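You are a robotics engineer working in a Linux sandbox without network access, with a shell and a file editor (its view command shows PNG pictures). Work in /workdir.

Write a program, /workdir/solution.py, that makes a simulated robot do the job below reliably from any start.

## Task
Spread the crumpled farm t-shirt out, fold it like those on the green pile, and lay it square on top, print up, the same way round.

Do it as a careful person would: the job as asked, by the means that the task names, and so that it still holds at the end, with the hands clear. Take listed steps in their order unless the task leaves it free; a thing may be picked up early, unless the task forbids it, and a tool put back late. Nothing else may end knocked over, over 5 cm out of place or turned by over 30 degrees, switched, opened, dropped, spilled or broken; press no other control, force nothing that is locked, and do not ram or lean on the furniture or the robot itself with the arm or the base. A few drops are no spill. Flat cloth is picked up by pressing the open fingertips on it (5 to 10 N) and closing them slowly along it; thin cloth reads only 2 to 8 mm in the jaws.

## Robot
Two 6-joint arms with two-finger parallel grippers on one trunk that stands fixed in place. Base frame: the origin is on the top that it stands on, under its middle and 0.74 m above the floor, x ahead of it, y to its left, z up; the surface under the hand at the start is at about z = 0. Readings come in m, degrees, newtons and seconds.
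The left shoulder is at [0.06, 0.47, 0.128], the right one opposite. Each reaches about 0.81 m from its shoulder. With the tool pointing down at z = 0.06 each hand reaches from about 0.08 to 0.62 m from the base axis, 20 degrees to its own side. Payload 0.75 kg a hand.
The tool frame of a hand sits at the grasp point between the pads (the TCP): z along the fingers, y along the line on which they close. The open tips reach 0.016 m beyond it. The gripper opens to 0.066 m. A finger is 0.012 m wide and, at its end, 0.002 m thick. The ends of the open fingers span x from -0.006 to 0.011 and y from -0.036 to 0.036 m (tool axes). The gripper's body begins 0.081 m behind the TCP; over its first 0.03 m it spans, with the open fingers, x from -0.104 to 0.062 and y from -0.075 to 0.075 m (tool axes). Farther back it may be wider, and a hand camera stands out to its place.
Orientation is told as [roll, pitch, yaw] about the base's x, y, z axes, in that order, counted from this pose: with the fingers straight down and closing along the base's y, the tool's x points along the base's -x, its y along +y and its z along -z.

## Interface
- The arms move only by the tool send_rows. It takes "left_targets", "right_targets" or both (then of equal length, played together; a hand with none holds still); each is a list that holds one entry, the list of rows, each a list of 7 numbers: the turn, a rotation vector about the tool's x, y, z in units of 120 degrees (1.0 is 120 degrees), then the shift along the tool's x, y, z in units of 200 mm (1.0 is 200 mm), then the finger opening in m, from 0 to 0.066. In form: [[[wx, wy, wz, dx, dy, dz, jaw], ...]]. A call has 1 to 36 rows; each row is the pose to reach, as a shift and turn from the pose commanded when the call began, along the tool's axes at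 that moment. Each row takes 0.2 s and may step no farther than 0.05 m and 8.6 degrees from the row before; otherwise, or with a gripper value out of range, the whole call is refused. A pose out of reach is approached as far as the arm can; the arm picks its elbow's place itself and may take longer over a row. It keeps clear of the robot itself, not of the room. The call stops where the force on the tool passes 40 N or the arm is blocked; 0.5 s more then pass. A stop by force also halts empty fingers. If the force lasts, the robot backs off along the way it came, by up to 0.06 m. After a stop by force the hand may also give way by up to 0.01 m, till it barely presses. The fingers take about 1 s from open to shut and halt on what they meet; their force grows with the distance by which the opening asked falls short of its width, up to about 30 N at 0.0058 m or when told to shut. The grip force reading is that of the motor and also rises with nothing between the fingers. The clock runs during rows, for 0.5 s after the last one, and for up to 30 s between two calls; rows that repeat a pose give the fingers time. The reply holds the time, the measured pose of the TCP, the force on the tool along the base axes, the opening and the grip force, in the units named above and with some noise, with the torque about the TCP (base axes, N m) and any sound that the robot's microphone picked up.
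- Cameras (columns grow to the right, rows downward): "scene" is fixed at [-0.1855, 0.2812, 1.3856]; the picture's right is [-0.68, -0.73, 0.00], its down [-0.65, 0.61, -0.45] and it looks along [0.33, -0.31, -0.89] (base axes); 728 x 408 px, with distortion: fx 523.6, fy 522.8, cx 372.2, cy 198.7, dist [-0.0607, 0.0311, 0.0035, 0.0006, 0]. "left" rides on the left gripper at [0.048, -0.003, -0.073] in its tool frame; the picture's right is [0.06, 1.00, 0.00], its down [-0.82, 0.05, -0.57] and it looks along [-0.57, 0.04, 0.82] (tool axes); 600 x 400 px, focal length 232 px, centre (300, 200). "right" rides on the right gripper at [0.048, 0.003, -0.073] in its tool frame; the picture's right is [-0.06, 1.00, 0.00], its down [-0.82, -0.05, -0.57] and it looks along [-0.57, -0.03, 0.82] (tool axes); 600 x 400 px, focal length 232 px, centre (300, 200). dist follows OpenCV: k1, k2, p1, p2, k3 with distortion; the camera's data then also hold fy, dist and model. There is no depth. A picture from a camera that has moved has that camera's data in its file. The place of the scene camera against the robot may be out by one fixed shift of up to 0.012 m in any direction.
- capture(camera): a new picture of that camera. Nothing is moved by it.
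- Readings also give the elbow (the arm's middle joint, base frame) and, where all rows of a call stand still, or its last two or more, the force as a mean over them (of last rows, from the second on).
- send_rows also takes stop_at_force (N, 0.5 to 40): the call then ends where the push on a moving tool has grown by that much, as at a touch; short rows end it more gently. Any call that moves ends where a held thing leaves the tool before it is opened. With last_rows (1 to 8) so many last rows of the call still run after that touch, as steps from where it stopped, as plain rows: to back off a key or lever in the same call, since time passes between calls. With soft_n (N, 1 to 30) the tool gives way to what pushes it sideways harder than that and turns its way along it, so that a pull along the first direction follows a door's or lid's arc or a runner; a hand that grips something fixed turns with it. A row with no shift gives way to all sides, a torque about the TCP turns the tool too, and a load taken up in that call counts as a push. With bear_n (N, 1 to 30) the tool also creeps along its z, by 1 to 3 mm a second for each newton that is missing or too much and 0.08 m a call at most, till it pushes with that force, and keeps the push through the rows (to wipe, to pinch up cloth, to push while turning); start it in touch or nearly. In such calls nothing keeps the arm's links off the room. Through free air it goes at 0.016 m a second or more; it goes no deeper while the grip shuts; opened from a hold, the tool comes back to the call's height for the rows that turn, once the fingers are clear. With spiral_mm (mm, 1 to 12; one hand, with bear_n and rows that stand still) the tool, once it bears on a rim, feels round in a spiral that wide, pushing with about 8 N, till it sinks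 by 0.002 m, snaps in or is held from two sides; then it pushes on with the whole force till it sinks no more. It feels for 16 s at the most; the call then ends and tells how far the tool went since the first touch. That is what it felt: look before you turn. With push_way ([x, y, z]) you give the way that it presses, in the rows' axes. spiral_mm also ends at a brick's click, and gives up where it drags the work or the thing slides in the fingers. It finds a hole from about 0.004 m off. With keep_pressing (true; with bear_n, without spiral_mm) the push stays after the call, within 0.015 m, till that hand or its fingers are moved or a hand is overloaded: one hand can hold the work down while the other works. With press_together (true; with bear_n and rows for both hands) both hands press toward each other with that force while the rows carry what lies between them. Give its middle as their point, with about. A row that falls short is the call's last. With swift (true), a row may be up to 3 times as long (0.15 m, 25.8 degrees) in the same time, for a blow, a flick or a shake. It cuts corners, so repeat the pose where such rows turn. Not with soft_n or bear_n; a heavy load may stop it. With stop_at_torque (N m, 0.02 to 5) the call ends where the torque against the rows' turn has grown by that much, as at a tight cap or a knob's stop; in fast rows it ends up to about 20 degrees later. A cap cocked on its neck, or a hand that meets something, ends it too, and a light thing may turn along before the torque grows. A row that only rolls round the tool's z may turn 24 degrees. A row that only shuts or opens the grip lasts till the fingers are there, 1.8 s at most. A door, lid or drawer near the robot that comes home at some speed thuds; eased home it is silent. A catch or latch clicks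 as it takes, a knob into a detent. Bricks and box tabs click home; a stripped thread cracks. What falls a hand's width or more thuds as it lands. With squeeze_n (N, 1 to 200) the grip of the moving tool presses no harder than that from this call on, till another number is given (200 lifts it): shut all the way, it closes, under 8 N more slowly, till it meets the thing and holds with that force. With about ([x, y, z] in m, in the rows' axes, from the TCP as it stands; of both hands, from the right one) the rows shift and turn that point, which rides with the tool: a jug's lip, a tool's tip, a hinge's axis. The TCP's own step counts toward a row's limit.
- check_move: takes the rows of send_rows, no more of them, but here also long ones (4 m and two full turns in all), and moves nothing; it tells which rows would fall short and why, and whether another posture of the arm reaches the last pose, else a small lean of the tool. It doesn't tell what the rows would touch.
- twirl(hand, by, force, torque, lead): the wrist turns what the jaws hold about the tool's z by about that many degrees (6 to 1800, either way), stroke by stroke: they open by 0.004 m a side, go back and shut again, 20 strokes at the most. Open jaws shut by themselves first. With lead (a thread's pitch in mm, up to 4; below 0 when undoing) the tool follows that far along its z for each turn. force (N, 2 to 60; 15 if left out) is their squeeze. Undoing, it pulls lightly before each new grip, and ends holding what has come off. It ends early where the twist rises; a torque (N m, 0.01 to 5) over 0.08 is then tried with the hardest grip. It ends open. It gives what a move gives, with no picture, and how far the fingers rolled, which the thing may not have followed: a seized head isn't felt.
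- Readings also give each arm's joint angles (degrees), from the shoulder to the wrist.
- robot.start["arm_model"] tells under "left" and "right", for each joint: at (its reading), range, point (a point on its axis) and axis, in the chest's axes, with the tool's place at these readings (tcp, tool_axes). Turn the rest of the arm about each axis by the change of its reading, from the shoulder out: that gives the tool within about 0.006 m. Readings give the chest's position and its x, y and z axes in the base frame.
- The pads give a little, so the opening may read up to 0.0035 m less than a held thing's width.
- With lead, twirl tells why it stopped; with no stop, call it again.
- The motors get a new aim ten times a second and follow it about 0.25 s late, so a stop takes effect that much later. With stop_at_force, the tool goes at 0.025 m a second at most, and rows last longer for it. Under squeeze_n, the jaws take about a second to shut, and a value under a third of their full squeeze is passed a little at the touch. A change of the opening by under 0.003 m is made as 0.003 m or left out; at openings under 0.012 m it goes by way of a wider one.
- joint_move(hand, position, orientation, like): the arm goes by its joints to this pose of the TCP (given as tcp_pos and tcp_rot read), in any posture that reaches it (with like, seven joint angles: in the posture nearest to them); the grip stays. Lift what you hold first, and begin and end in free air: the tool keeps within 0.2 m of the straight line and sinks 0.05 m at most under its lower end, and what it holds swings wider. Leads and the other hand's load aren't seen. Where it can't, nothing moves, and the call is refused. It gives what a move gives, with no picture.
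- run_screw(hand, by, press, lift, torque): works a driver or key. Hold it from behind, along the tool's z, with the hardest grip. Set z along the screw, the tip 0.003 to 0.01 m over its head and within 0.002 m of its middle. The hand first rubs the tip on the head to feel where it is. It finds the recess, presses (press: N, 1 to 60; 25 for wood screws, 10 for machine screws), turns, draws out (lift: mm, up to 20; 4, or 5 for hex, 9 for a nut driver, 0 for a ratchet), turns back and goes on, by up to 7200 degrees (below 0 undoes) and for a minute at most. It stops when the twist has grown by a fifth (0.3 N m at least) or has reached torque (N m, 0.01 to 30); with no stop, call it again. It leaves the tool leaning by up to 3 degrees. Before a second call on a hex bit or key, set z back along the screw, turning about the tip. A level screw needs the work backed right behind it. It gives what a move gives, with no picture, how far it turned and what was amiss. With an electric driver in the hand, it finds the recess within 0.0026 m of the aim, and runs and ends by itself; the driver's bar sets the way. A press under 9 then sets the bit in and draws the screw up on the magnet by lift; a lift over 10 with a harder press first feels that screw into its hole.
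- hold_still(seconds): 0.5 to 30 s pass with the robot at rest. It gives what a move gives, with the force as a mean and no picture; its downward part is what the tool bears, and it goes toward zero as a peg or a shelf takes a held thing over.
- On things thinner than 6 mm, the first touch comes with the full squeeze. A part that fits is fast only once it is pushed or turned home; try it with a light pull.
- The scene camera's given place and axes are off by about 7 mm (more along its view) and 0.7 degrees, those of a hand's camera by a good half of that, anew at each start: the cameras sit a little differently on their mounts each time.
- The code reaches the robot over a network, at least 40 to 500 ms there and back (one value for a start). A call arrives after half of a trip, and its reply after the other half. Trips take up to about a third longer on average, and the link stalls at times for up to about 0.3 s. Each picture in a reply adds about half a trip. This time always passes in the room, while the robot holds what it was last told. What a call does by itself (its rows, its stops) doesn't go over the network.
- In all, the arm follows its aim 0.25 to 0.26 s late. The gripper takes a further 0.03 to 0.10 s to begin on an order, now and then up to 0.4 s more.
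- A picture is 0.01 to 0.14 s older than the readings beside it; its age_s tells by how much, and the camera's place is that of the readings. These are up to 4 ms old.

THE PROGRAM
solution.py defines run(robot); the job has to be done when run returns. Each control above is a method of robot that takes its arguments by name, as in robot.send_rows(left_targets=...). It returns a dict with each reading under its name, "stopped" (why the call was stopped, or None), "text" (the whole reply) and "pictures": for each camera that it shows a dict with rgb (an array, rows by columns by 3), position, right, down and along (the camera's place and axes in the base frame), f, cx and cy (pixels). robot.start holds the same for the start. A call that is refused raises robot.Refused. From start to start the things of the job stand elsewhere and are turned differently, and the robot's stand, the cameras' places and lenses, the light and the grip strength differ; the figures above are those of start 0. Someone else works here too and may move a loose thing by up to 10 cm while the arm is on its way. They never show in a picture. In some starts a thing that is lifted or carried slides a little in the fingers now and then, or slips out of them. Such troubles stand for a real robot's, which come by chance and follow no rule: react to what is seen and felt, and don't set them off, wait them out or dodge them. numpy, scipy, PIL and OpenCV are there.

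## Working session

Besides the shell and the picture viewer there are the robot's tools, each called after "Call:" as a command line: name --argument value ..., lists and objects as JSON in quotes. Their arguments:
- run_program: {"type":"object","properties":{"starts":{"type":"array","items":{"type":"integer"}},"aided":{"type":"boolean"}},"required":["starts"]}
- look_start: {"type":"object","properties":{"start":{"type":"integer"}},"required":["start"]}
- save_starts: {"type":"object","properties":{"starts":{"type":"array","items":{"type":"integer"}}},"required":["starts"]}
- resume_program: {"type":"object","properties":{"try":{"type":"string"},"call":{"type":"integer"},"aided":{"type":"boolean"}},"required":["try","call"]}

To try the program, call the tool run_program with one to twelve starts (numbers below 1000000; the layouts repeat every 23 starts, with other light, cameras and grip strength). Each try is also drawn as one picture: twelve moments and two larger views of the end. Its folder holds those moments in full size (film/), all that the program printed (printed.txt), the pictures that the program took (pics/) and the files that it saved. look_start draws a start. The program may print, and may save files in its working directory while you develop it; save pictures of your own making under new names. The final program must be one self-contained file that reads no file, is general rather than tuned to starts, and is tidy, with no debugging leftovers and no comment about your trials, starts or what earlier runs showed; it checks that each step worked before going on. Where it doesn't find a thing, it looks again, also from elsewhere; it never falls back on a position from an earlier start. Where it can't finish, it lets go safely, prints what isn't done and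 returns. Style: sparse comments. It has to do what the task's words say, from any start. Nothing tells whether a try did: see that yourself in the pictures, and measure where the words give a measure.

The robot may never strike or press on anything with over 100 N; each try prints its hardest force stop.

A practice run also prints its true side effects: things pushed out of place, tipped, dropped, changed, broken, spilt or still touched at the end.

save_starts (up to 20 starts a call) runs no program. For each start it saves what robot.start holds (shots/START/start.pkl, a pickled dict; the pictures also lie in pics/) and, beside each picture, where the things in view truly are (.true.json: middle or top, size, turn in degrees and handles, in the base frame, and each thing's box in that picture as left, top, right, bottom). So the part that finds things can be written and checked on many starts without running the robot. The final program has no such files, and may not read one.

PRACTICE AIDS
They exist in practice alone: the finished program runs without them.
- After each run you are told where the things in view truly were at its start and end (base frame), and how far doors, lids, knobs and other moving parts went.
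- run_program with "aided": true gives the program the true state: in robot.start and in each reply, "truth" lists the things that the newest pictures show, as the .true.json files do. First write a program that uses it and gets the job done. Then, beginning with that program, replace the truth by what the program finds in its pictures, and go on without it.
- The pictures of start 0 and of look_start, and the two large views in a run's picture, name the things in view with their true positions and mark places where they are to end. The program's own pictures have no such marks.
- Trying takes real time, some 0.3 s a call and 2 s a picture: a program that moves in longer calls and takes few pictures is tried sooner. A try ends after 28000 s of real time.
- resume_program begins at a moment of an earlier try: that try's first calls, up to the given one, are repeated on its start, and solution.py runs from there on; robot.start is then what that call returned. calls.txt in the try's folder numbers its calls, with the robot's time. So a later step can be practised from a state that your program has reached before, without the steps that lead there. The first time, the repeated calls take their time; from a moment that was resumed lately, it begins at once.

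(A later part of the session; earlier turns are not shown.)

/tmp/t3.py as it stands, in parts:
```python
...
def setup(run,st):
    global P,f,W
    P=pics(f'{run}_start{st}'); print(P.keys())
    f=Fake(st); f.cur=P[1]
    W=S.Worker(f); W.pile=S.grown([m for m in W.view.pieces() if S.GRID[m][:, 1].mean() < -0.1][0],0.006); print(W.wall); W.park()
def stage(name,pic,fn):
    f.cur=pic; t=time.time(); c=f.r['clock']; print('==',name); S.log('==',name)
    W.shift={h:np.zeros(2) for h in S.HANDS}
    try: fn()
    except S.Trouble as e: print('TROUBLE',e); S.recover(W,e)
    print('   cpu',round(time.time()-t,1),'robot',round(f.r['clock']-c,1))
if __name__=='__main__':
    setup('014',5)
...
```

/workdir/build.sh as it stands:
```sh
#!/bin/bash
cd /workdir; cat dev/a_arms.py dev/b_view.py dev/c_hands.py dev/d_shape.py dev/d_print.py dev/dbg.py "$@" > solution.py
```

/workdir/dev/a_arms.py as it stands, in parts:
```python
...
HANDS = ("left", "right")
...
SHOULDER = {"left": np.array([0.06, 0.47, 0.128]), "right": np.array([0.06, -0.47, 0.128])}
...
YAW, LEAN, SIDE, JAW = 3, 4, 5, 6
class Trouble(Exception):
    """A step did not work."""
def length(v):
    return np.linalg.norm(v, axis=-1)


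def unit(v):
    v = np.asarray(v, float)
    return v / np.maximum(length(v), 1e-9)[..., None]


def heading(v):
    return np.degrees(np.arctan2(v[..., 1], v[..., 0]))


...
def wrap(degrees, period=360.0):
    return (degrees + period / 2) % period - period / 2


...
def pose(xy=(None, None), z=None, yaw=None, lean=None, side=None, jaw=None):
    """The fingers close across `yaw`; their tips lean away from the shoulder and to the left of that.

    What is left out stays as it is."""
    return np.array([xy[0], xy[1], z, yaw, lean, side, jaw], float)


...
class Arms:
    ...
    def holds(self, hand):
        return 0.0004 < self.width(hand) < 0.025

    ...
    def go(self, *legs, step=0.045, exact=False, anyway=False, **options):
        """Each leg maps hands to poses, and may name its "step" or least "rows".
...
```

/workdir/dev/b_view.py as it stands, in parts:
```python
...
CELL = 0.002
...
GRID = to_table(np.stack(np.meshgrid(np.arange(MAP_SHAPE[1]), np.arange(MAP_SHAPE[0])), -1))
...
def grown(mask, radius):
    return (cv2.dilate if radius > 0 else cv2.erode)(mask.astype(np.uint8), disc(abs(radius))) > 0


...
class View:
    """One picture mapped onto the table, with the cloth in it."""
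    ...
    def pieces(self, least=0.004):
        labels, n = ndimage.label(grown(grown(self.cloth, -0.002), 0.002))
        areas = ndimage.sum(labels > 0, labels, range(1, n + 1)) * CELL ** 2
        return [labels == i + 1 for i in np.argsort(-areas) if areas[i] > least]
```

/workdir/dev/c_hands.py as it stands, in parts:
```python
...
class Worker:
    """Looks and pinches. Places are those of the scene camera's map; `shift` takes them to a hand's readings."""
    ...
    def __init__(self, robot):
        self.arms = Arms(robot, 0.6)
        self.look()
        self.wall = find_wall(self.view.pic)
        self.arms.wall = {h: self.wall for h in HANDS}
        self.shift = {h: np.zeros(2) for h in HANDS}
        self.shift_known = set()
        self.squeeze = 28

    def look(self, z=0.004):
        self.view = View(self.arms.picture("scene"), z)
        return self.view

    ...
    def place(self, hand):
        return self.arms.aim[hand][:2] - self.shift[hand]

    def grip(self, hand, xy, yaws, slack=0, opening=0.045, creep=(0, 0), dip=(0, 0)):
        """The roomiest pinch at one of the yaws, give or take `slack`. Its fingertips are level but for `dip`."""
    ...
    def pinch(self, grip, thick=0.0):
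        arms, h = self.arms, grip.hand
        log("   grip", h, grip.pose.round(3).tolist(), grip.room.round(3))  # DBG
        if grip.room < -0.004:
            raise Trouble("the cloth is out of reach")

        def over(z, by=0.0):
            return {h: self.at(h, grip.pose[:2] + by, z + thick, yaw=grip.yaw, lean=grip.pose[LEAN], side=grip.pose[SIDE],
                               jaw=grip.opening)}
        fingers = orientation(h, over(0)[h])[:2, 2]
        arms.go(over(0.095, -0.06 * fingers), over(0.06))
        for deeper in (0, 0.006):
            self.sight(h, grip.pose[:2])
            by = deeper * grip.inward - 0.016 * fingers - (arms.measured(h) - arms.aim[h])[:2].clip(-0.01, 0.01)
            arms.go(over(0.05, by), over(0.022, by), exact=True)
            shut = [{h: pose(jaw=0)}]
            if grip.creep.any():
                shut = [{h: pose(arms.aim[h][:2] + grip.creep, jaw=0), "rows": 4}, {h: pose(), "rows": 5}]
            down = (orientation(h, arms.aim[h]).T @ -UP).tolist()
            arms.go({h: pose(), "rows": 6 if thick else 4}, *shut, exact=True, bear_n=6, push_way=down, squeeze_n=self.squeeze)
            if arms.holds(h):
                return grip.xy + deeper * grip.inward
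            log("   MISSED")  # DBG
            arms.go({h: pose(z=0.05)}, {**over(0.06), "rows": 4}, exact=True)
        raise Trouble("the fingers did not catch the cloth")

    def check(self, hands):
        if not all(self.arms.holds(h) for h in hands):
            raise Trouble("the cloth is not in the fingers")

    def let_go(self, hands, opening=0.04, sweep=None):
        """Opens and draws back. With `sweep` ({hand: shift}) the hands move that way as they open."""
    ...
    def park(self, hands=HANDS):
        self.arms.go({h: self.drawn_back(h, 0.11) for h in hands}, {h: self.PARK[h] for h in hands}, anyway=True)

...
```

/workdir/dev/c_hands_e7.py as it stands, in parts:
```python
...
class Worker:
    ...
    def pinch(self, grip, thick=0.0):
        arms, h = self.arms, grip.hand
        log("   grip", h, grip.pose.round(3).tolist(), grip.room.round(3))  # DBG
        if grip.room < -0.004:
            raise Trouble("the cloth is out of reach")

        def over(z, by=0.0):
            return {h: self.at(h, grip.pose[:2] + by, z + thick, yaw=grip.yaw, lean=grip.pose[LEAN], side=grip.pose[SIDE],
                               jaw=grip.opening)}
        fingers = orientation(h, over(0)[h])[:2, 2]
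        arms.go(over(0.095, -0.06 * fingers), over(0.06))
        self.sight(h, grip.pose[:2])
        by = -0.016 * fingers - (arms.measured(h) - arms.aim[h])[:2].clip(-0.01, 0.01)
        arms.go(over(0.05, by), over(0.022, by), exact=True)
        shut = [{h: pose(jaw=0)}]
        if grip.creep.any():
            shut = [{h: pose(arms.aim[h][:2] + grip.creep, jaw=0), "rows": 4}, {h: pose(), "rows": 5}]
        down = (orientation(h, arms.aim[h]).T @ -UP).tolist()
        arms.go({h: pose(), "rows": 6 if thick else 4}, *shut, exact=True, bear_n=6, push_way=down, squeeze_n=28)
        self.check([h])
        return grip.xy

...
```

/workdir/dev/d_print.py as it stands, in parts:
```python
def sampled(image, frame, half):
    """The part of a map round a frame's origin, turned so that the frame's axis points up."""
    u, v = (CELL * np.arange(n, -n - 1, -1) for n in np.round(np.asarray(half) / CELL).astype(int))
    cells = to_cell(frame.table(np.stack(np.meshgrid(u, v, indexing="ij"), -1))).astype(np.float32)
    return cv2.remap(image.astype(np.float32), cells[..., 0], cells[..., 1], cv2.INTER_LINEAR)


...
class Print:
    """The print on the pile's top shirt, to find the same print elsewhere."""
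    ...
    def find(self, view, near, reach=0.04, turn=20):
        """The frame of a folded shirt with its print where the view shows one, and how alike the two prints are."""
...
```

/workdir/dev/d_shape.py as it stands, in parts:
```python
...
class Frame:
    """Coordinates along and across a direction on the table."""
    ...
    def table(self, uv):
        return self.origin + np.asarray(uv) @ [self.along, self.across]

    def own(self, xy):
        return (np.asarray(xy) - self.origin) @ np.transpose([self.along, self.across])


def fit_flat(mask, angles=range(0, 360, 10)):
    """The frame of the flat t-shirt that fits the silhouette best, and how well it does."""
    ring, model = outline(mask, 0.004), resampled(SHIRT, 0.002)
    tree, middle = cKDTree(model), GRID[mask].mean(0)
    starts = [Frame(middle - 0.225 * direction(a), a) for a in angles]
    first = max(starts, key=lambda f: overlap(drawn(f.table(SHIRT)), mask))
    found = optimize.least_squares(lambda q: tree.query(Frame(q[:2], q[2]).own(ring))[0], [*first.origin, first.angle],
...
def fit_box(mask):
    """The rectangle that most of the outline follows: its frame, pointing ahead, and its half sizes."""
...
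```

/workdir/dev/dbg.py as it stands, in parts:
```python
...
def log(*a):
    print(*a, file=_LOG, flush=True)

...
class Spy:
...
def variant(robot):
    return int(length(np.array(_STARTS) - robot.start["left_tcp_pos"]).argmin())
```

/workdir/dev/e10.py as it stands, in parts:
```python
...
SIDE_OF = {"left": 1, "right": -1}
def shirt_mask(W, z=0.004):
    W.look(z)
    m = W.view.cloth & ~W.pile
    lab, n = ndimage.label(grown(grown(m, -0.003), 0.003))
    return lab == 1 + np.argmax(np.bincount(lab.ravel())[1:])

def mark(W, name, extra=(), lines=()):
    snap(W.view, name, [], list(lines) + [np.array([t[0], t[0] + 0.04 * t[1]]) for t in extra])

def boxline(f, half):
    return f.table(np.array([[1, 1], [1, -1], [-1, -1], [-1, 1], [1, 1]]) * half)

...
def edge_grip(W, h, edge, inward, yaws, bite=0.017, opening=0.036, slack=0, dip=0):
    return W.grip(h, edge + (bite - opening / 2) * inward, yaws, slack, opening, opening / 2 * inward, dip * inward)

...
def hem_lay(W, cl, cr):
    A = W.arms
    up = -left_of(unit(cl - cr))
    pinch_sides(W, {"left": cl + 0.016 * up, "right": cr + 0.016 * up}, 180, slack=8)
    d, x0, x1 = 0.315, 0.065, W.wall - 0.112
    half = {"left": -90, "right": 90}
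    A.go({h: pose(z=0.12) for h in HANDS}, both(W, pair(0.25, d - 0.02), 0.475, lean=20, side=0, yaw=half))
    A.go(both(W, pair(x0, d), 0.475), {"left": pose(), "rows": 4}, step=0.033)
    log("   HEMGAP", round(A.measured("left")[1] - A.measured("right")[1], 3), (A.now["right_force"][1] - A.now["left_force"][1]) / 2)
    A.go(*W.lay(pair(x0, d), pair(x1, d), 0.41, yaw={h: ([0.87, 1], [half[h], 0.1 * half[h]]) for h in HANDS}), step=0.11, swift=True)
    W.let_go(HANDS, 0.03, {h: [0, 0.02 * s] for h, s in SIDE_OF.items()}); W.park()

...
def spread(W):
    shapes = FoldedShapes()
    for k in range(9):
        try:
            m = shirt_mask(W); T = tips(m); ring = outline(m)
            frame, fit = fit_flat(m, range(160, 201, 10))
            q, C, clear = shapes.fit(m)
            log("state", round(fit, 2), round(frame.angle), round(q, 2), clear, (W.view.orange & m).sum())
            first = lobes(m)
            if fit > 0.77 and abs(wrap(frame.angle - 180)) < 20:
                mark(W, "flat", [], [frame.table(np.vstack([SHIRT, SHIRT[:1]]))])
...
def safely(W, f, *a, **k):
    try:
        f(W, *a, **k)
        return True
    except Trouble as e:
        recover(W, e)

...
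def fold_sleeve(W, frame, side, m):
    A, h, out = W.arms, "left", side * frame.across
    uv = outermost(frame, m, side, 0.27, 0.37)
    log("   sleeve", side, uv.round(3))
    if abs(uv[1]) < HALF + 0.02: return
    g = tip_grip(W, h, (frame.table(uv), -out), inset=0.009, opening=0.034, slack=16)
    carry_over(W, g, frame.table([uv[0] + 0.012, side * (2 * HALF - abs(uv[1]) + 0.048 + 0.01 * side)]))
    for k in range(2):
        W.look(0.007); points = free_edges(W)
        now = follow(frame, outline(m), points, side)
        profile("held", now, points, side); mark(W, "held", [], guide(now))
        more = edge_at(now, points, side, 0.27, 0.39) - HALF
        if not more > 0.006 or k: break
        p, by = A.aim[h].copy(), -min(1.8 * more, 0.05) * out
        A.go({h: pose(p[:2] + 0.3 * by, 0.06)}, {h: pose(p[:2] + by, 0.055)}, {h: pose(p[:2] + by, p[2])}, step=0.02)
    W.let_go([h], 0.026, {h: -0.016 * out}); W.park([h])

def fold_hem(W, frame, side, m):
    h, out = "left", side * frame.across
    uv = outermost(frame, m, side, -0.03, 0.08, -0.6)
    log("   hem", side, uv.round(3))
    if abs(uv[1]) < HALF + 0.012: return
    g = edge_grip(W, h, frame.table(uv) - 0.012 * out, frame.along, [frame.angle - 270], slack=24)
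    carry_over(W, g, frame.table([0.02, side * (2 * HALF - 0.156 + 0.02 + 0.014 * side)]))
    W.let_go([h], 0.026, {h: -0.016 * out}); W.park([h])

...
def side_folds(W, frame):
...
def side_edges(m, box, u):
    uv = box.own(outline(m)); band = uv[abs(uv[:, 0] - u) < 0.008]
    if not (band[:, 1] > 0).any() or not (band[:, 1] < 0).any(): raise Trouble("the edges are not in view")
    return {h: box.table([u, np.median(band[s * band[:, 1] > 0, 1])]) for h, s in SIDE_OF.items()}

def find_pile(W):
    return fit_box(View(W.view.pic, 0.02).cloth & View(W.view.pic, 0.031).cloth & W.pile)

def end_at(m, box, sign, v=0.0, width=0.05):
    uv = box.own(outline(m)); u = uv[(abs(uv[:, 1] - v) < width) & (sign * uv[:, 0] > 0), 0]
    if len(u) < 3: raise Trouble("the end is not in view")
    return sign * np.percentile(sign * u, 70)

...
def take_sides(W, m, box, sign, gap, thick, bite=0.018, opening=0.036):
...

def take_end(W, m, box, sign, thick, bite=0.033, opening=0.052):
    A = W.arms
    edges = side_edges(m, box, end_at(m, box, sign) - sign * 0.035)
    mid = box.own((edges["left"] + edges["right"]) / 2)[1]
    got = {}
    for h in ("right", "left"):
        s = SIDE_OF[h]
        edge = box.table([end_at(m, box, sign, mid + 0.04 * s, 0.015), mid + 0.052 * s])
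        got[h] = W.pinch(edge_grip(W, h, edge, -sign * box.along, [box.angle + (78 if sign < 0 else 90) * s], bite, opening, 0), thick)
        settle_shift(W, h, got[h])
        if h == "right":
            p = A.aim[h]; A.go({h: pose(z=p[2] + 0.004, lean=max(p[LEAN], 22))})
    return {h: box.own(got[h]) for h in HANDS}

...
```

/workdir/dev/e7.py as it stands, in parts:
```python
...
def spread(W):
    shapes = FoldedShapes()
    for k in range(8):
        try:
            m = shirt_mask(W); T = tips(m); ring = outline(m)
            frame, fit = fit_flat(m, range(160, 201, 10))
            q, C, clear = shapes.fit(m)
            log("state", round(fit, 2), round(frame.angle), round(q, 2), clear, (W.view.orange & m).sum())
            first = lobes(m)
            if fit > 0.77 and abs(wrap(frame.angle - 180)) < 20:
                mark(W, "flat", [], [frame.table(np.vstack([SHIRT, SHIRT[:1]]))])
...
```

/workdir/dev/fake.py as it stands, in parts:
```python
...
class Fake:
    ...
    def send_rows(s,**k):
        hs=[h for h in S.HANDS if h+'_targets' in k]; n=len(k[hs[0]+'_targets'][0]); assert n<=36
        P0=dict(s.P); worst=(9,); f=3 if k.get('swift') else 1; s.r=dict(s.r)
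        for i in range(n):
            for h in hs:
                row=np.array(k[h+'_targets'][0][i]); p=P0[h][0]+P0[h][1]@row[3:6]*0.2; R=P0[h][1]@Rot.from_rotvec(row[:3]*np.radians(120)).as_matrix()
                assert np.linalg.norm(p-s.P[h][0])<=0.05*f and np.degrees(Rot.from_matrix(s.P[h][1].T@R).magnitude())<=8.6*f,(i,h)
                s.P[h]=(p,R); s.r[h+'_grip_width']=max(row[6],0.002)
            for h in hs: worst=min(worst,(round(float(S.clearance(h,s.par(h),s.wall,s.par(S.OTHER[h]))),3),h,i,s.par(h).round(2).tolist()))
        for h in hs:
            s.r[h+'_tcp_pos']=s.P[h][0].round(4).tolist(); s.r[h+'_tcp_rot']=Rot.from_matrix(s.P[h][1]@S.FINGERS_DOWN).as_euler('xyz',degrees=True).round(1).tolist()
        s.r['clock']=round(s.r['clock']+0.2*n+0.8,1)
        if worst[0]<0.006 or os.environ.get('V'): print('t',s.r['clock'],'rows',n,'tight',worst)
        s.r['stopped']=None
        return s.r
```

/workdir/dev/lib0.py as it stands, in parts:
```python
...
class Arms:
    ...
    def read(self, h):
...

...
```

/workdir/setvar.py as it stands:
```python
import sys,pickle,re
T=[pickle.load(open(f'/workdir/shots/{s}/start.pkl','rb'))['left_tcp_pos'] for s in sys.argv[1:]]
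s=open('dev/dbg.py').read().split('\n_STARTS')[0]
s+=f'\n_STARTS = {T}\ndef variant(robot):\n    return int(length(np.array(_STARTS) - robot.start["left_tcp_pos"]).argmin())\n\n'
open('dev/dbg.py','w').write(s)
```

```bash
cd /workdir; python3 - <<'E'
s=open('dev/c_hands.py').read()
s=s.replace("squeeze_n=self.squeeze)","squeeze_n=28)").replace("\n        self.squeeze = 28","")
s=s.replace("""            if arms.holds(h):
                return grip.xy + deeper * grip.inward
""","""            for squeeze in (15, 28):
                if arms.holds(h) and arms.now[h + "_grasp_force"] < 18:
                    arms.go({h: pose(), "rows": 2}, exact=True, squeeze_n=squeeze)
            if arms.holds(h):
                return grip.xy + deeper * grip.inward
""")
open('dev/c_hands.py','w').write(s)
s=open('dev/d_shape.py').read()
s=s.replace("""        return (np.asarray(xy) - self.origin) @ np.transpose([self.along, self.across])
""","""        return (np.asarray(xy) - self.origin) @ np.transpose([self.along, self.across])

    def moved(self, u=0.0, v=0.0, turn=0.0):
        return Frame(self.table([u, v]), self.angle + turn)

    def offset(self, other):
        \"\"\"By what this frame has to be moved to become the other.\"\"\"
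        return np.r_[self.own(other.origin), wrap(other.angle - self.angle)]
""")
open('dev/d_shape.py','w').write(s)

s=open('dev/e10.py').read()
s=s[:s.index('def take_end(')]
s=s.replace("180, slack=8)\n    d, x0, x1 = 0.315,","180, slack=8, bite=0.019, opening=0.038)\n    d, x0, x1 = 0.306,")
s=s.replace("for k in range(9):","for k in range(8):")
s=s.replace("""    log("   sleeve", side, uv.round(3))
""","""    log("   sleeve", side, uv.round(3))
    HALF = V["half"]
""")
s=s.replace("2 * HALF - 0.156 + 0.02 + 0.014 * side","0.032 + 0.014 * side")
s+='''def near_end(view, frame, v0, v1, reach=0.19):
    """Where the cloth ends toward the robot, between two places across the frame."""
    middle, half = frame.moved(v=(v0 + v1) / 2), [reach, (v1 - v0) / 2]
    cloth, hidden = sampled(view.cloth, middle, half) > 0.5, sampled(grown(view.dark, 0.006), middle, half) > 0.5
    last = len(cloth) - 1 - cloth[::-1].argmax(0)
    free = cloth.any(0) & ~hidden[last, np.arange(len(last))]
    return reach - CELL * (np.median(last[free]) + 0.5) if free.sum() > 5 else np.nan

def half_fold(W):
    A = W.arms
    m, box = seen_box(W, "STRIP", 0.007)
    neck, hem = end_at(m, box, -1), end_at(m, box, 1)
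    got = take_sides(W, m, box, -1, 0.042, 0.006)
    u0, v0 = np.mean([got[h] for h in HANDS], 0)
    v1 = box.own(sum(side_edges(m, box, hem - 0.06).values()) / 2)[1]
    gap = u0 - neck
    u1 = neck + 0.456 - gap
    d = got["left"][1] - got["right"][1] + 0.026
    yaw0 = {h: A.aim[h][YAW] for h in HANDS}
    back = np.clip(box.table([neck, v0])[0] - (W.wall - 0.52), 0, 0.06)
    u0, u1 = u0 - back, u1 - back
    def leg(t, z, rolled):
        leg = {h: W.at(h, box.table([u0 + t * (u1 - u0), v0 + t * (v1 - v0) + s * d / 2]), z, yaw=yaw0[h] + rolled * (box.angle - yaw0[h]),
                       toward=-s * 32 * box.across + 18 * t * box.along) for h, s in SIDE_OF.items()}
        for h in HANDS: leg[h][2] += 0.03 * length(leg[h][:2] - SHOULDER[h][:2]) * (0.4 if z < 0.05 else 1)
        return leg
    A.go(leg(0, 0.028, 0), step=0.03)
    W.check(HANDS)
    top = V["top"]
    way = {0.19: [(0.15, 0.113), (0.42, 0.189), (0.68, 0.163), (0.86, 0.098)], 0.12: [(0.11, 0.085), (0.33, 0.12), (0.62, 0.115), (0.85, 0.085)],
           0.085: [(0.09, 0.065), (0.3, 0.088), (0.6, 0.082), (0.83, 0.07)]}[top] + [(0.95, 0.055)]
    t0 = A.now["clock"]
    A.go(*[leg(t, z, r) for (t, z), r in zip(way, [0.09, 0.19, 0.29, 0.39, 0.49])], step=0.138, swift=True)
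    log("   FLIGHT", round(A.now["clock"] - t0, 1), "gap", round(d, 3), [W.lag(h).round(3) for h in HANDS])
    A.go(leg(0.97, 0.048, 1))
    lag = {h: W.lag(h).clip(-0.012, 0.012) * [1, 1, 0.5] for h in HANDS}
    def down(t, z=0.036):
        last = leg(t, z, 1)
        for h in HANDS: last[h][:3] += lag[h]
        return last
    A.go(down(1), step=0.02)
    W.check(HANDS)
    W.look(0.012); mark(W, "over")
    printed, alike = W.print.find(View(W.view.pic, 0.035), box.moved(u1 + gap - 0.11, v1))
    short = W.size[0] + near_end(W.view, printed, -0.05, 0.05)
    log("   OVER", box.offset(printed).round(3), round(alike, 2), round(short, 3))
    if alike > 0.7 and short > 0.008:
        more = min(2 * short, 0.05, W.wall - 0.075 - W.place("left")[0]) / (u1 - u0)
        A.go(down(1 + 0.2 * more, 0.065), down(1 + 0.8 * more, 0.058), down(1 + more), step=0.025)
        W.look(0.012); mark(W, "over2")
    W.let_go(HANDS, 0.03, {h: 0.022 * s * box.across for h, s in SIDE_OF.items()}); W.park()

def seen_box(W, name, z):
    m = shirt_mask(W, z); box, half = fit_box(m)
    log(name, box.origin.round(3), round(box.angle, 1), (2 * half).round(3), end_at(m, box, -1).round(3), end_at(m, box, 1).round(3))
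    mark(W, name.lower(), [], [boxline(box, half)])
    return m, box

def transfer(W):
    A = W.arms
    m, box = seen_box(W, "PACKET", 0.012); half = fit_box(m)[1]
    pile, size = find_pile(W)
    pile_end = near_end(View(W.view.pic, 0.01), pile, 0, 0.06)
    printed, alike = W.print.find(View(W.view.pic, 0.035), box, 0.07, 180)
    printed, alike = W.print.find(View(W.view.pic, 0.035), printed, 0.01, 3)
    log("PILE", pile.origin.round(3), round(pile.angle, 1), (2 * size).round(3), "print", box.offset(printed).round(3), round(alike, 2))
    if abs(box.offset(printed)[2]) > 30: raise Trouble("the shirt is not folded print up")
    u = 0.022 - half[0]
    edges = {h: e - 0.004 * box.along for h, e in side_edges(m, box, u + 0.004).items()}
    inward = unit(edges["left"] - edges["right"])
    yaw = {"left": 0, "right": 180}
    got = {}
    for h, dip in (("right", 9), ("left", 19)):
        got[h] = W.pinch(edge_grip(W, h, edges[h], -SIDE_OF[h] * inward, [heading(inward) - 90 + yaw[h]], 0.025, 0.042, 8, dip), 0.016)
        if h == "right":
            p = A.aim[h]; A.go({h: pose(p[:2] - 0.005 * inward, p[2] + 0.004, lean=max(p[LEAN], 22))})
    d = length(got["left"] - got["right"]) + 0.012
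    plain = np.r_[u, box.own((edges["left"] + edges["right"]) / 2)[1], 0]
    hold = plain.copy()
    def held(f, z, right, left, sag=0.0):
        grips = f.moved(*hold)
        leg = {h: W.at(h, grips.table([0, s * d / 2]), z + sag * droop, toward=-s * lean * f.across, yaw=f.angle + yaw[h])
               for (h, s), lean, droop in zip(SIDE_OF.items(), (left, right), (0.022, 0.007))}
        leg["right"][1] = max(leg["right"][1], -0.322)
        return leg
    def steer(name, f, z):
        W.look(z); mark(W, name, [], [boxline(pile, size), boxline(f, half)])
        now, alike = W.print.find(W.view, f.moved(*box.offset(printed)))
        now = now.moved(*printed.offset(box))
        log("   SEEN", name, f.offset(now).round(3), round(alike, 2), "hold", (hold - plain).round(3), [W.lag(h).round(3) for h in HANDS])
        if alike > 0.7:
            hold[:] = plain + (now.offset(f.moved(*hold)) - plain).clip([-0.03, -0.025, -18], [0.03, 0.025, 18])
    ahead = max(-box.own(pile.origin)[0], size[0] + half[0] + 0.035)
    start = pile.moved(min(ahead, W.wall - 0.03 - half[0] - pile.origin[0]))
    mid = Frame([start.origin[0], (box.origin[1] + start.origin[1]) / 2], pile.angle)
    A.go(held(box, 0.04, 18, 22), held(mid, 0.043, 14, 28), held(start, 0.046, 0, 40), step=0.025)
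    W.check(HANDS)
    steer("slid", start, 0.04)
    def over(past): return pile.moved(size[0] - past - u)
    high = V["high"]
    first = held(over(-0.02), high, 0, 38, 1)
    hold[2] += 4
    A.go(first, held(over(0.055 + 0.6 * (high - 0.042)), high, -3, 36, 1), held(pile.moved(0.04), 0.078, -6, 36, 0.8), step=0.135, swift=True)
    W.check(HANDS)
    steer("short", pile.moved(0.04), 0.077)
    drift = near_end(View(W.view.pic, 0.01), pile, 0, 0.06) - pile_end
    log("   DRIFT", round(drift, 3))
    if -0.06 < drift < -0.005: pile = pile.moved(drift)
    A.go(held(pile.moved(0.017), 0.074, -6, 36, 0.8), step=0.015)
    steer("near", pile.moved(0.017), 0.077)
    A.go(held(pile, 0.068, -6, 36, 0.8), step=0.015)
    steer("there", pile, 0.077)
    p = A.aim["right"].copy(); q = A.aim["left"].copy()
    A.go({"left": pose(q[:2] + 0.01 * pile.across, jaw=0.03), "right": pose(jaw=0.03), "rows": 4}, {"left": pose(q[:2] + 0.02 * pile.across, q[2] + 0.003), "right": pose(z=p[2] + 0.012), "rows": 3}, exact=True)
    A.go({"left": pose(q[:2] + 0.04 * pile.across, q[2] + 0.04), "right": pose(p[:2] + [0.012, 0.003], p[2] + 0.045)}, {"left": pose(q[:2] + [0.06, 0.08], 0.16), "right": pose(p[:2] + [0.1, 0], 0.15)}, anyway=True); W.park()
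    steer("done", pile, 0.077)
    W.look(0.05); mark(W, "end", [], [boxline(pile, size)])

V = {}
def run(robot):
    robot = Spy(robot)
    W = Worker(robot); A = W.arms
    pm = [m for m in W.view.pieces() if GRID[m][:, 1].mean() < -0.1][0]
    W.pile = grown(pm, 0.006)
    pile, W.size = find_pile(W)
    W.print = Print(View(W.view.pic, 0.042), pile)
    k = variant(robot)
    V.update(top=(0.19, 0.12, 0.085)[k % 3], half=(0.076, 0.07)[k // 3 % 2], high=0.13)
    log("variant", k, V)
    frame = spread(W)
    if frame:
        side_folds(W, frame)
        safely(W, half_fold) and safely(W, transfer)
'''
open('dev/e11.py','w').write(s)
E
python3 setvar.py 0 1 2 3 4 5 6 9 10 13 17 24; ./build.sh dev/e11.py
python3 - <<'E'
s=open('/tmp/t3.py').read()
s=s[:s.index("if __name__")].replace("print(W.wall); W.park()","print(W.wall); pile,W.size=S.find_pile(W); W.print=S.Print(S.View(W.view.pic,0.042),pile); W.park()")
open('/workdir/dev/dry.py','w').write(s)
E
sed -i "s/s.r\[h+'_grip_width'\]=max(row\[6\],0.002)/s.r[h+'_grip_width']=max(row[6],0.002); s.r[h+'_grasp_force']=25/" dev/fake.py
cat > /tmp/t4.py <<'E'
import sys; sys.path.insert(0,'/workdir/dev')
from dry import *
import dry,re
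def at(run,st,key):
    L=open(f'/workdir/runs/{run}_start{st}/log.txt').read().split('\n')
    i=[k for k,l in enumerate(L) if l.startswith(key)][0]
    return int(L[i-1].split()[0][1:])
for st in (12,18,21):
    setup('015',st); P,f,W=dry.P,dry.f,dry.W
    for top in (0.19,0.12,0.085):
        S.V.update(top=top,high=0.13,half=0.07); f.pics=[P[at('015',st,'STRIP')],P[at('015',st,'PACKET')-4]] if at('015',st,'PACKET')-4 in P else []
        stage(f'half {top}',P[at('015',st,'STRIP')],lambda:S.half_fold(W))
    f.pics=[]
    stage('transfer',P[at('015',st,'PACKET')],lambda:S.transfer(W))
E
python3 /tmp/t4.py 2>&1 | grep -v dict_keys | cut -c1-200; grep -E "OVER|PILE|SEEN|DRIFT|grip|tight" /tmp/t/log.txt | cut -c1-150 | tail -40
```

```text
0.606
== half 0.19
   cpu 1.8 robot 35.8
== half 0.12
   cpu 1.6 robot 35.8
== half 0.085
   cpu 1.7 robot 35.6
== transfer
   cpu 3.9 robot 37.4
0.6679999999999999
== half 0.19
t 29.4 rows 12 tight (-0.002, 'left', 10, [0.56, 0.19, 0.06, -9.57, 29.51, -14.98, 0.0])
t 30.6 rows 2 tight (0.002, 'left', 0, [0.56, 0.19, 0.05, -3.0, 30.36, -5.32, 0.0])
t 32.6 rows 6 tight (0.003, 'left', 0, [0.57, 0.2, 0.04, -3.0, 34.12, -8.99, 0.0])
   cpu 2.0 robot 35.6
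== half 0.12
t 65.0 rows 12 tight (-0.002, 'left', 10, [0.56, 0.19, 0.06, -9.57, 29.51, -14.98, 0.0])
t 66.2 rows 2 tight (0.002, 'left', 0, [0.56, 0.19, 0.05, -3.0, 30.36, -5.32, 0.0])
t 68.2 rows 6 tight (0.003, 'left', 0, [0.57, 0.2, 0.04, -3.0, 34.12, -8.99, 0.0])
   cpu 1.3 robot 35.6
== half 0.085
t 100.6 rows 12 tight (-0.002, 'left', 10, [0.56, 0.19, 0.06, -9.57, 29.51, -14.98, 0.0])
t 101.8 rows 2 tight (0.002, 'left', 0, [0.56, 0.19, 0.05, -3.0, 30.36, -5.32, 0.0])
t 103.8 rows 6 tight (0.003, 'left', 0, [0.57, 0.2, 0.04, -3.0, 34.12, -8.99, 0.0])
   cpu 1.4 robot 35.6
== transfer
   cpu 4.3 robot 37.2
0.622
== half 0.19
t 30.0 rows 12 tight (-0.004, 'left', 9, [0.5, 0.22, 0.06, -14.32, 24.68, -15.51, 0.0])
t 31.0 rows 1 tight (-0.005, 'right', 0, [0.52, 0.1, 0.04, 1.45, 48.02, 7.09, 0.0])
t 33.0 rows 6 tight (-0.005, 'right', 0, [0.52, 0.09, 0.04, 1.45, 48.02, 7.09, 0.0])
t 34.0 rows 1 tight (0.0, 'right', 0, [0.52, 0.07, 0.08, 1.45, 48.02, 7.09, 0.0])
   cpu 2.0 robot 36.0
== half 0.12
t 59.0 rows 15 tight (0.004, 'left', 9, [0.14, 0.2, 0.03, -178.55, 8.56, 14.1, 0.0])
t 65.6 rows 12 tight (-0.005, 'left', 9, [0.5, 0.22, 0.06, -14.32, 24.66, -15.54, 0.0])
t 66.6 rows 1 tight (-0.005, 'right', 0, [0.52, 0.1, 0.04, 1.45, 48.02, 7.09, 0.0])
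t 68.6 rows 6 tight (-0.005, 'right', 0, [0.52, 0.09, 0.04, 1.45, 48.02, 7.09, 0.0])
t 69.6 rows 1 tight (0.0, 'right', 0, [0.52, 0.07, 0.08, 1.45, 48.02, 7.09, 0.0])
   cpu 1.7 robot 35.6
== half 0.085
t 94.6 rows 15 tight (0.004, 'left', 9, [0.14, 0.2, 0.03, -178.55, 8.56, 14.1, 0.0])
t 101.2 rows 12 tight (-0.005, 'left', 9, [0.5, 0.22, 0.06, -14.32, 24.66, -15.54, 0.0])
t 102.2 rows 1 tight (-0.005, 'right', 0, [0.52, 0.1, 0.04, 1.45, 48.02, 7.09, 0.0])
t 104.2 rows 6 tight (-0.005, 'right', 0, [0.52, 0.09, 0.04, 1.45, 48.02, 7.09, 0.0])
t 105.2 rows 1 tight (0.0, 'right', 0, [0.52, 0.07, 0.08, 1.45, 48.02, 7.09, 0.0])
   cpu 1.3 robot 35.6
== transfer
   cpu 4.5 robot 37.2
   DRIFT 0.0
   SEEN near [-0.025  0.02   3.   ] 0.98 hold [ 0.03  -0.016 -7.   ] [array([-0.,  0.,  0.]), array([ 0., -0.,  0.])]
   SEEN there [-0.008  0.02   2.   ] 0.97 hold [  0.03   -0.025 -10.   ] [array([ 0., -0.,  0.]), array([-0., -0.,  0.])]
   SEEN done [-0.008  0.02   2.   ] 0.97 hold [  0.03   -0.025 -12.   ] [array([0., 0., 0.]), array([0., 0., 0.])]
   grip right [0.206, 0.057, 0.018, 177.003, 3.905, 0.865, 0.0] 0.05
   grip left [0.214, 0.216, 0.018, -182.997, 3.289, -2.276, 0.0] 0.043
   OVER [ 0.124 -0.003 -3.   ] 0.93 -0.004
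   grip right [0.206, 0.057, 0.018, 177.003, 3.905, 0.865, 0.0] 0.05
   grip left [0.214, 0.216, 0.018, -182.997, 3.302, -2.257, 0.0] 0.043
   OVER [ 0.124 -0.003 -3.   ] 0.93 -0.004
   grip right [0.206, 0.057, 0.018, 177.003, 3.905, 0.865, 0.0] 0.05
   grip left [0.214, 0.216, 0.018, -182.997, 3.302, -2.257, 0.0] 0.043
   OVER [ 0.124 -0.003 -3.   ] 0.93 -0.004
PILE [ 0.216 -0.243] 0.1 [0.214 0.18 ] print [ 4.e-03 -6.e-03 -6.e+00] 0.94
   grip right [0.413, 0.046, 0.018, 179.909, 18.705, -11.452, 0.0] 0.025
   grip left [0.413, 0.206, 0.018, -0.091, 11.34, -15.245, 0.0] 0.046
   SEEN slid [ 5.1e-02  5.0e-03 -2.0e+01] 0.0 hold [0. 0. 0.] [array([-0.,  0.,  0.]), array([0., 0., 0.])]
   SEEN short [-0.043  0.02  14.   ] 0.73 hold [0. 0. 4.] [array([-0.,  0.,  0.]), array([0., 0., 0.])]
   DRIFT 0.0
   SEEN near [-0.024  0.016  6.   ] 0.98 hold [ 3.e-02 -9.e-03 -1.e+01] [array([ 0., -0.,  0.]), array([ 0., -0.,  0.])]
   SEEN there [-6.0e-03  1.7e-02  7.0e+00] 0.97 hold [  0.03   -0.022 -16.   ] [array([ 0., -0.,  0.]), array([0., 0., 0.])]
   SEEN done [-6.0e-03  1.7e-02  7.0e+00] 0.97 hold [  0.03   -0.025 -18.   ] [array([0., 0., 0.]), array([0., 0., 0.])]
   grip right [0.15, 0.081, 0.018, 181.447, 3.93, 0.744, 0.0] 0.03
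   grip left [0.147, 0.214, 0.018, -178.553, 9.872, 17.848, 0.0] 0.019
   OVER [ 0.127 -0.003 -3.   ] 0.89 0.005
   grip right [0.15, 0.081, 0.018, 181.447, 3.93, 0.744, 0.0] 0.03
   grip left [0.147, 0.214, 0.018, -178.553, 8.562, 14.096, 0.0] 0.018
   OVER [ 0.127 -0.003 -3.   ] 0.89 0.005
   grip right [0.15, 0.081, 0.018, 181.447, 3.93, 0.744, 0.0] 0.03
   grip left [0.147, 0.214, 0.018, -178.553, 8.562, 14.096, 0.0] 0.018
   OVER [ 0.127 -0.003 -3.   ] 0.89 0.005
PILE [ 0.167 -0.243] 0.3 [0.217 0.182] print [-0.002 -0.006 -1.   ] 0.94
   grip right [0.363, 0.085, 0.018, 178.342, 20.713, -20.88, 0.0] 0.022
   grip left [0.367, 0.241, 0.018, -1.658, 10.922, -15.547, 0.0] 0.038
   SEEN slid [ 5.1e-02  8.0e-03 -2.0e+01] 0.0 hold [0. 0. 0.] [array([-0.,  0.,  0.]), array([ 0., -0.,  0.])]
   SEEN short [-0.041  0.019  4.   ] 0.91 hold [0. 0. 4.] [array([-0.,  0.,  0.]), array([-0.,  0.,  0.])]
   DRIFT 0.0
   SEEN near [-0.02   0.019  2.   ] 0.98 hold [ 0.03  -0.016  0.   ] [array([ 0., -0.,  0.]), array([-0.,  0.,  0.])]
   SEEN there [-0.004  0.019  1.   ] 0.97 hold [ 0.03  -0.025 -2.   ] [array([-0.,  0.,  0.]), array([0., 0., 0.])]
   SEEN done [-0.004  0.019  1.   ] 0.97 hold [ 0.03  -0.025 -3.   ] [array([0., 0., 0.]), array([0., 0., 0.])]
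```

```bash
cd /workdir; sed -i 's/(("right", 9), ("left", 19))/(("right", 13), ("left", 19))/' dev/e11.py; sed -i 's/"hold", (hold - plain).round(3), \[W.lag(h).round(3) for h in HANDS\])/"hold", (hold - plain).round(3), [np.degrees(np.arcsin(orientation(h, A.aim[h])[:2, 2])).round() for h in HANDS])/' dev/e11.py; sed -i '1i np.set_printoptions(suppress=True)' dev/dbg.py; ./build.sh dev/e11.py; python3 /tmp/t4.py 2>&1 | grep -v dict_keys | grep -A3 transfer| cut -c1-200; grep -E "PILE|SEEN|DRIFT|grip|tight" /tmp/t/log.txt | cut -c1-150 | tail -9
```

```text
== transfer
   cpu 4.0 robot 37.4
0.6679999999999999
== half 0.19
--
== transfer
   cpu 4.7 robot 37.0
0.622
== half 0.19
--
== transfer
   cpu 4.7 robot 37.0
PILE [ 0.167 -0.243] 0.3 [0.217 0.182] print [-0.002 -0.006 -1.   ] 0.94
   grip right [0.363, 0.085, 0.018, 178.342, 18.84, -8.371, 0.0] 0.018
   grip left [0.367, 0.241, 0.018, -1.658, 10.922, -15.547, 0.0] 0.038
   SEEN slid [  0.051   0.008 -20.   ] 0.0 hold [0. 0. 0.] [array([  8., -45.]), array([0., 0.])]
   SEEN short [-0.041  0.019  4.   ] 0.91 hold [0. 0. 4.] [array([  1., -40.]), array([ -9., -11.])]
   DRIFT 0.0
   SEEN near [-0.02   0.019  2.   ] 0.98 hold [ 0.03  -0.016  0.   ] [array([  0., -36.]), array([-14.,  -7.])]
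   SEEN there [-0.004  0.019  1.   ] 0.97 hold [ 0.03  -0.025 -2.   ] [array([  1., -48.]), array([-19.,  -7.])]
   SEEN done [-0.004  0.019  1.   ] 0.97 hold [ 0.03  -0.025 -3.   ] [array([0., 0.]), array([0., 0.])]
```

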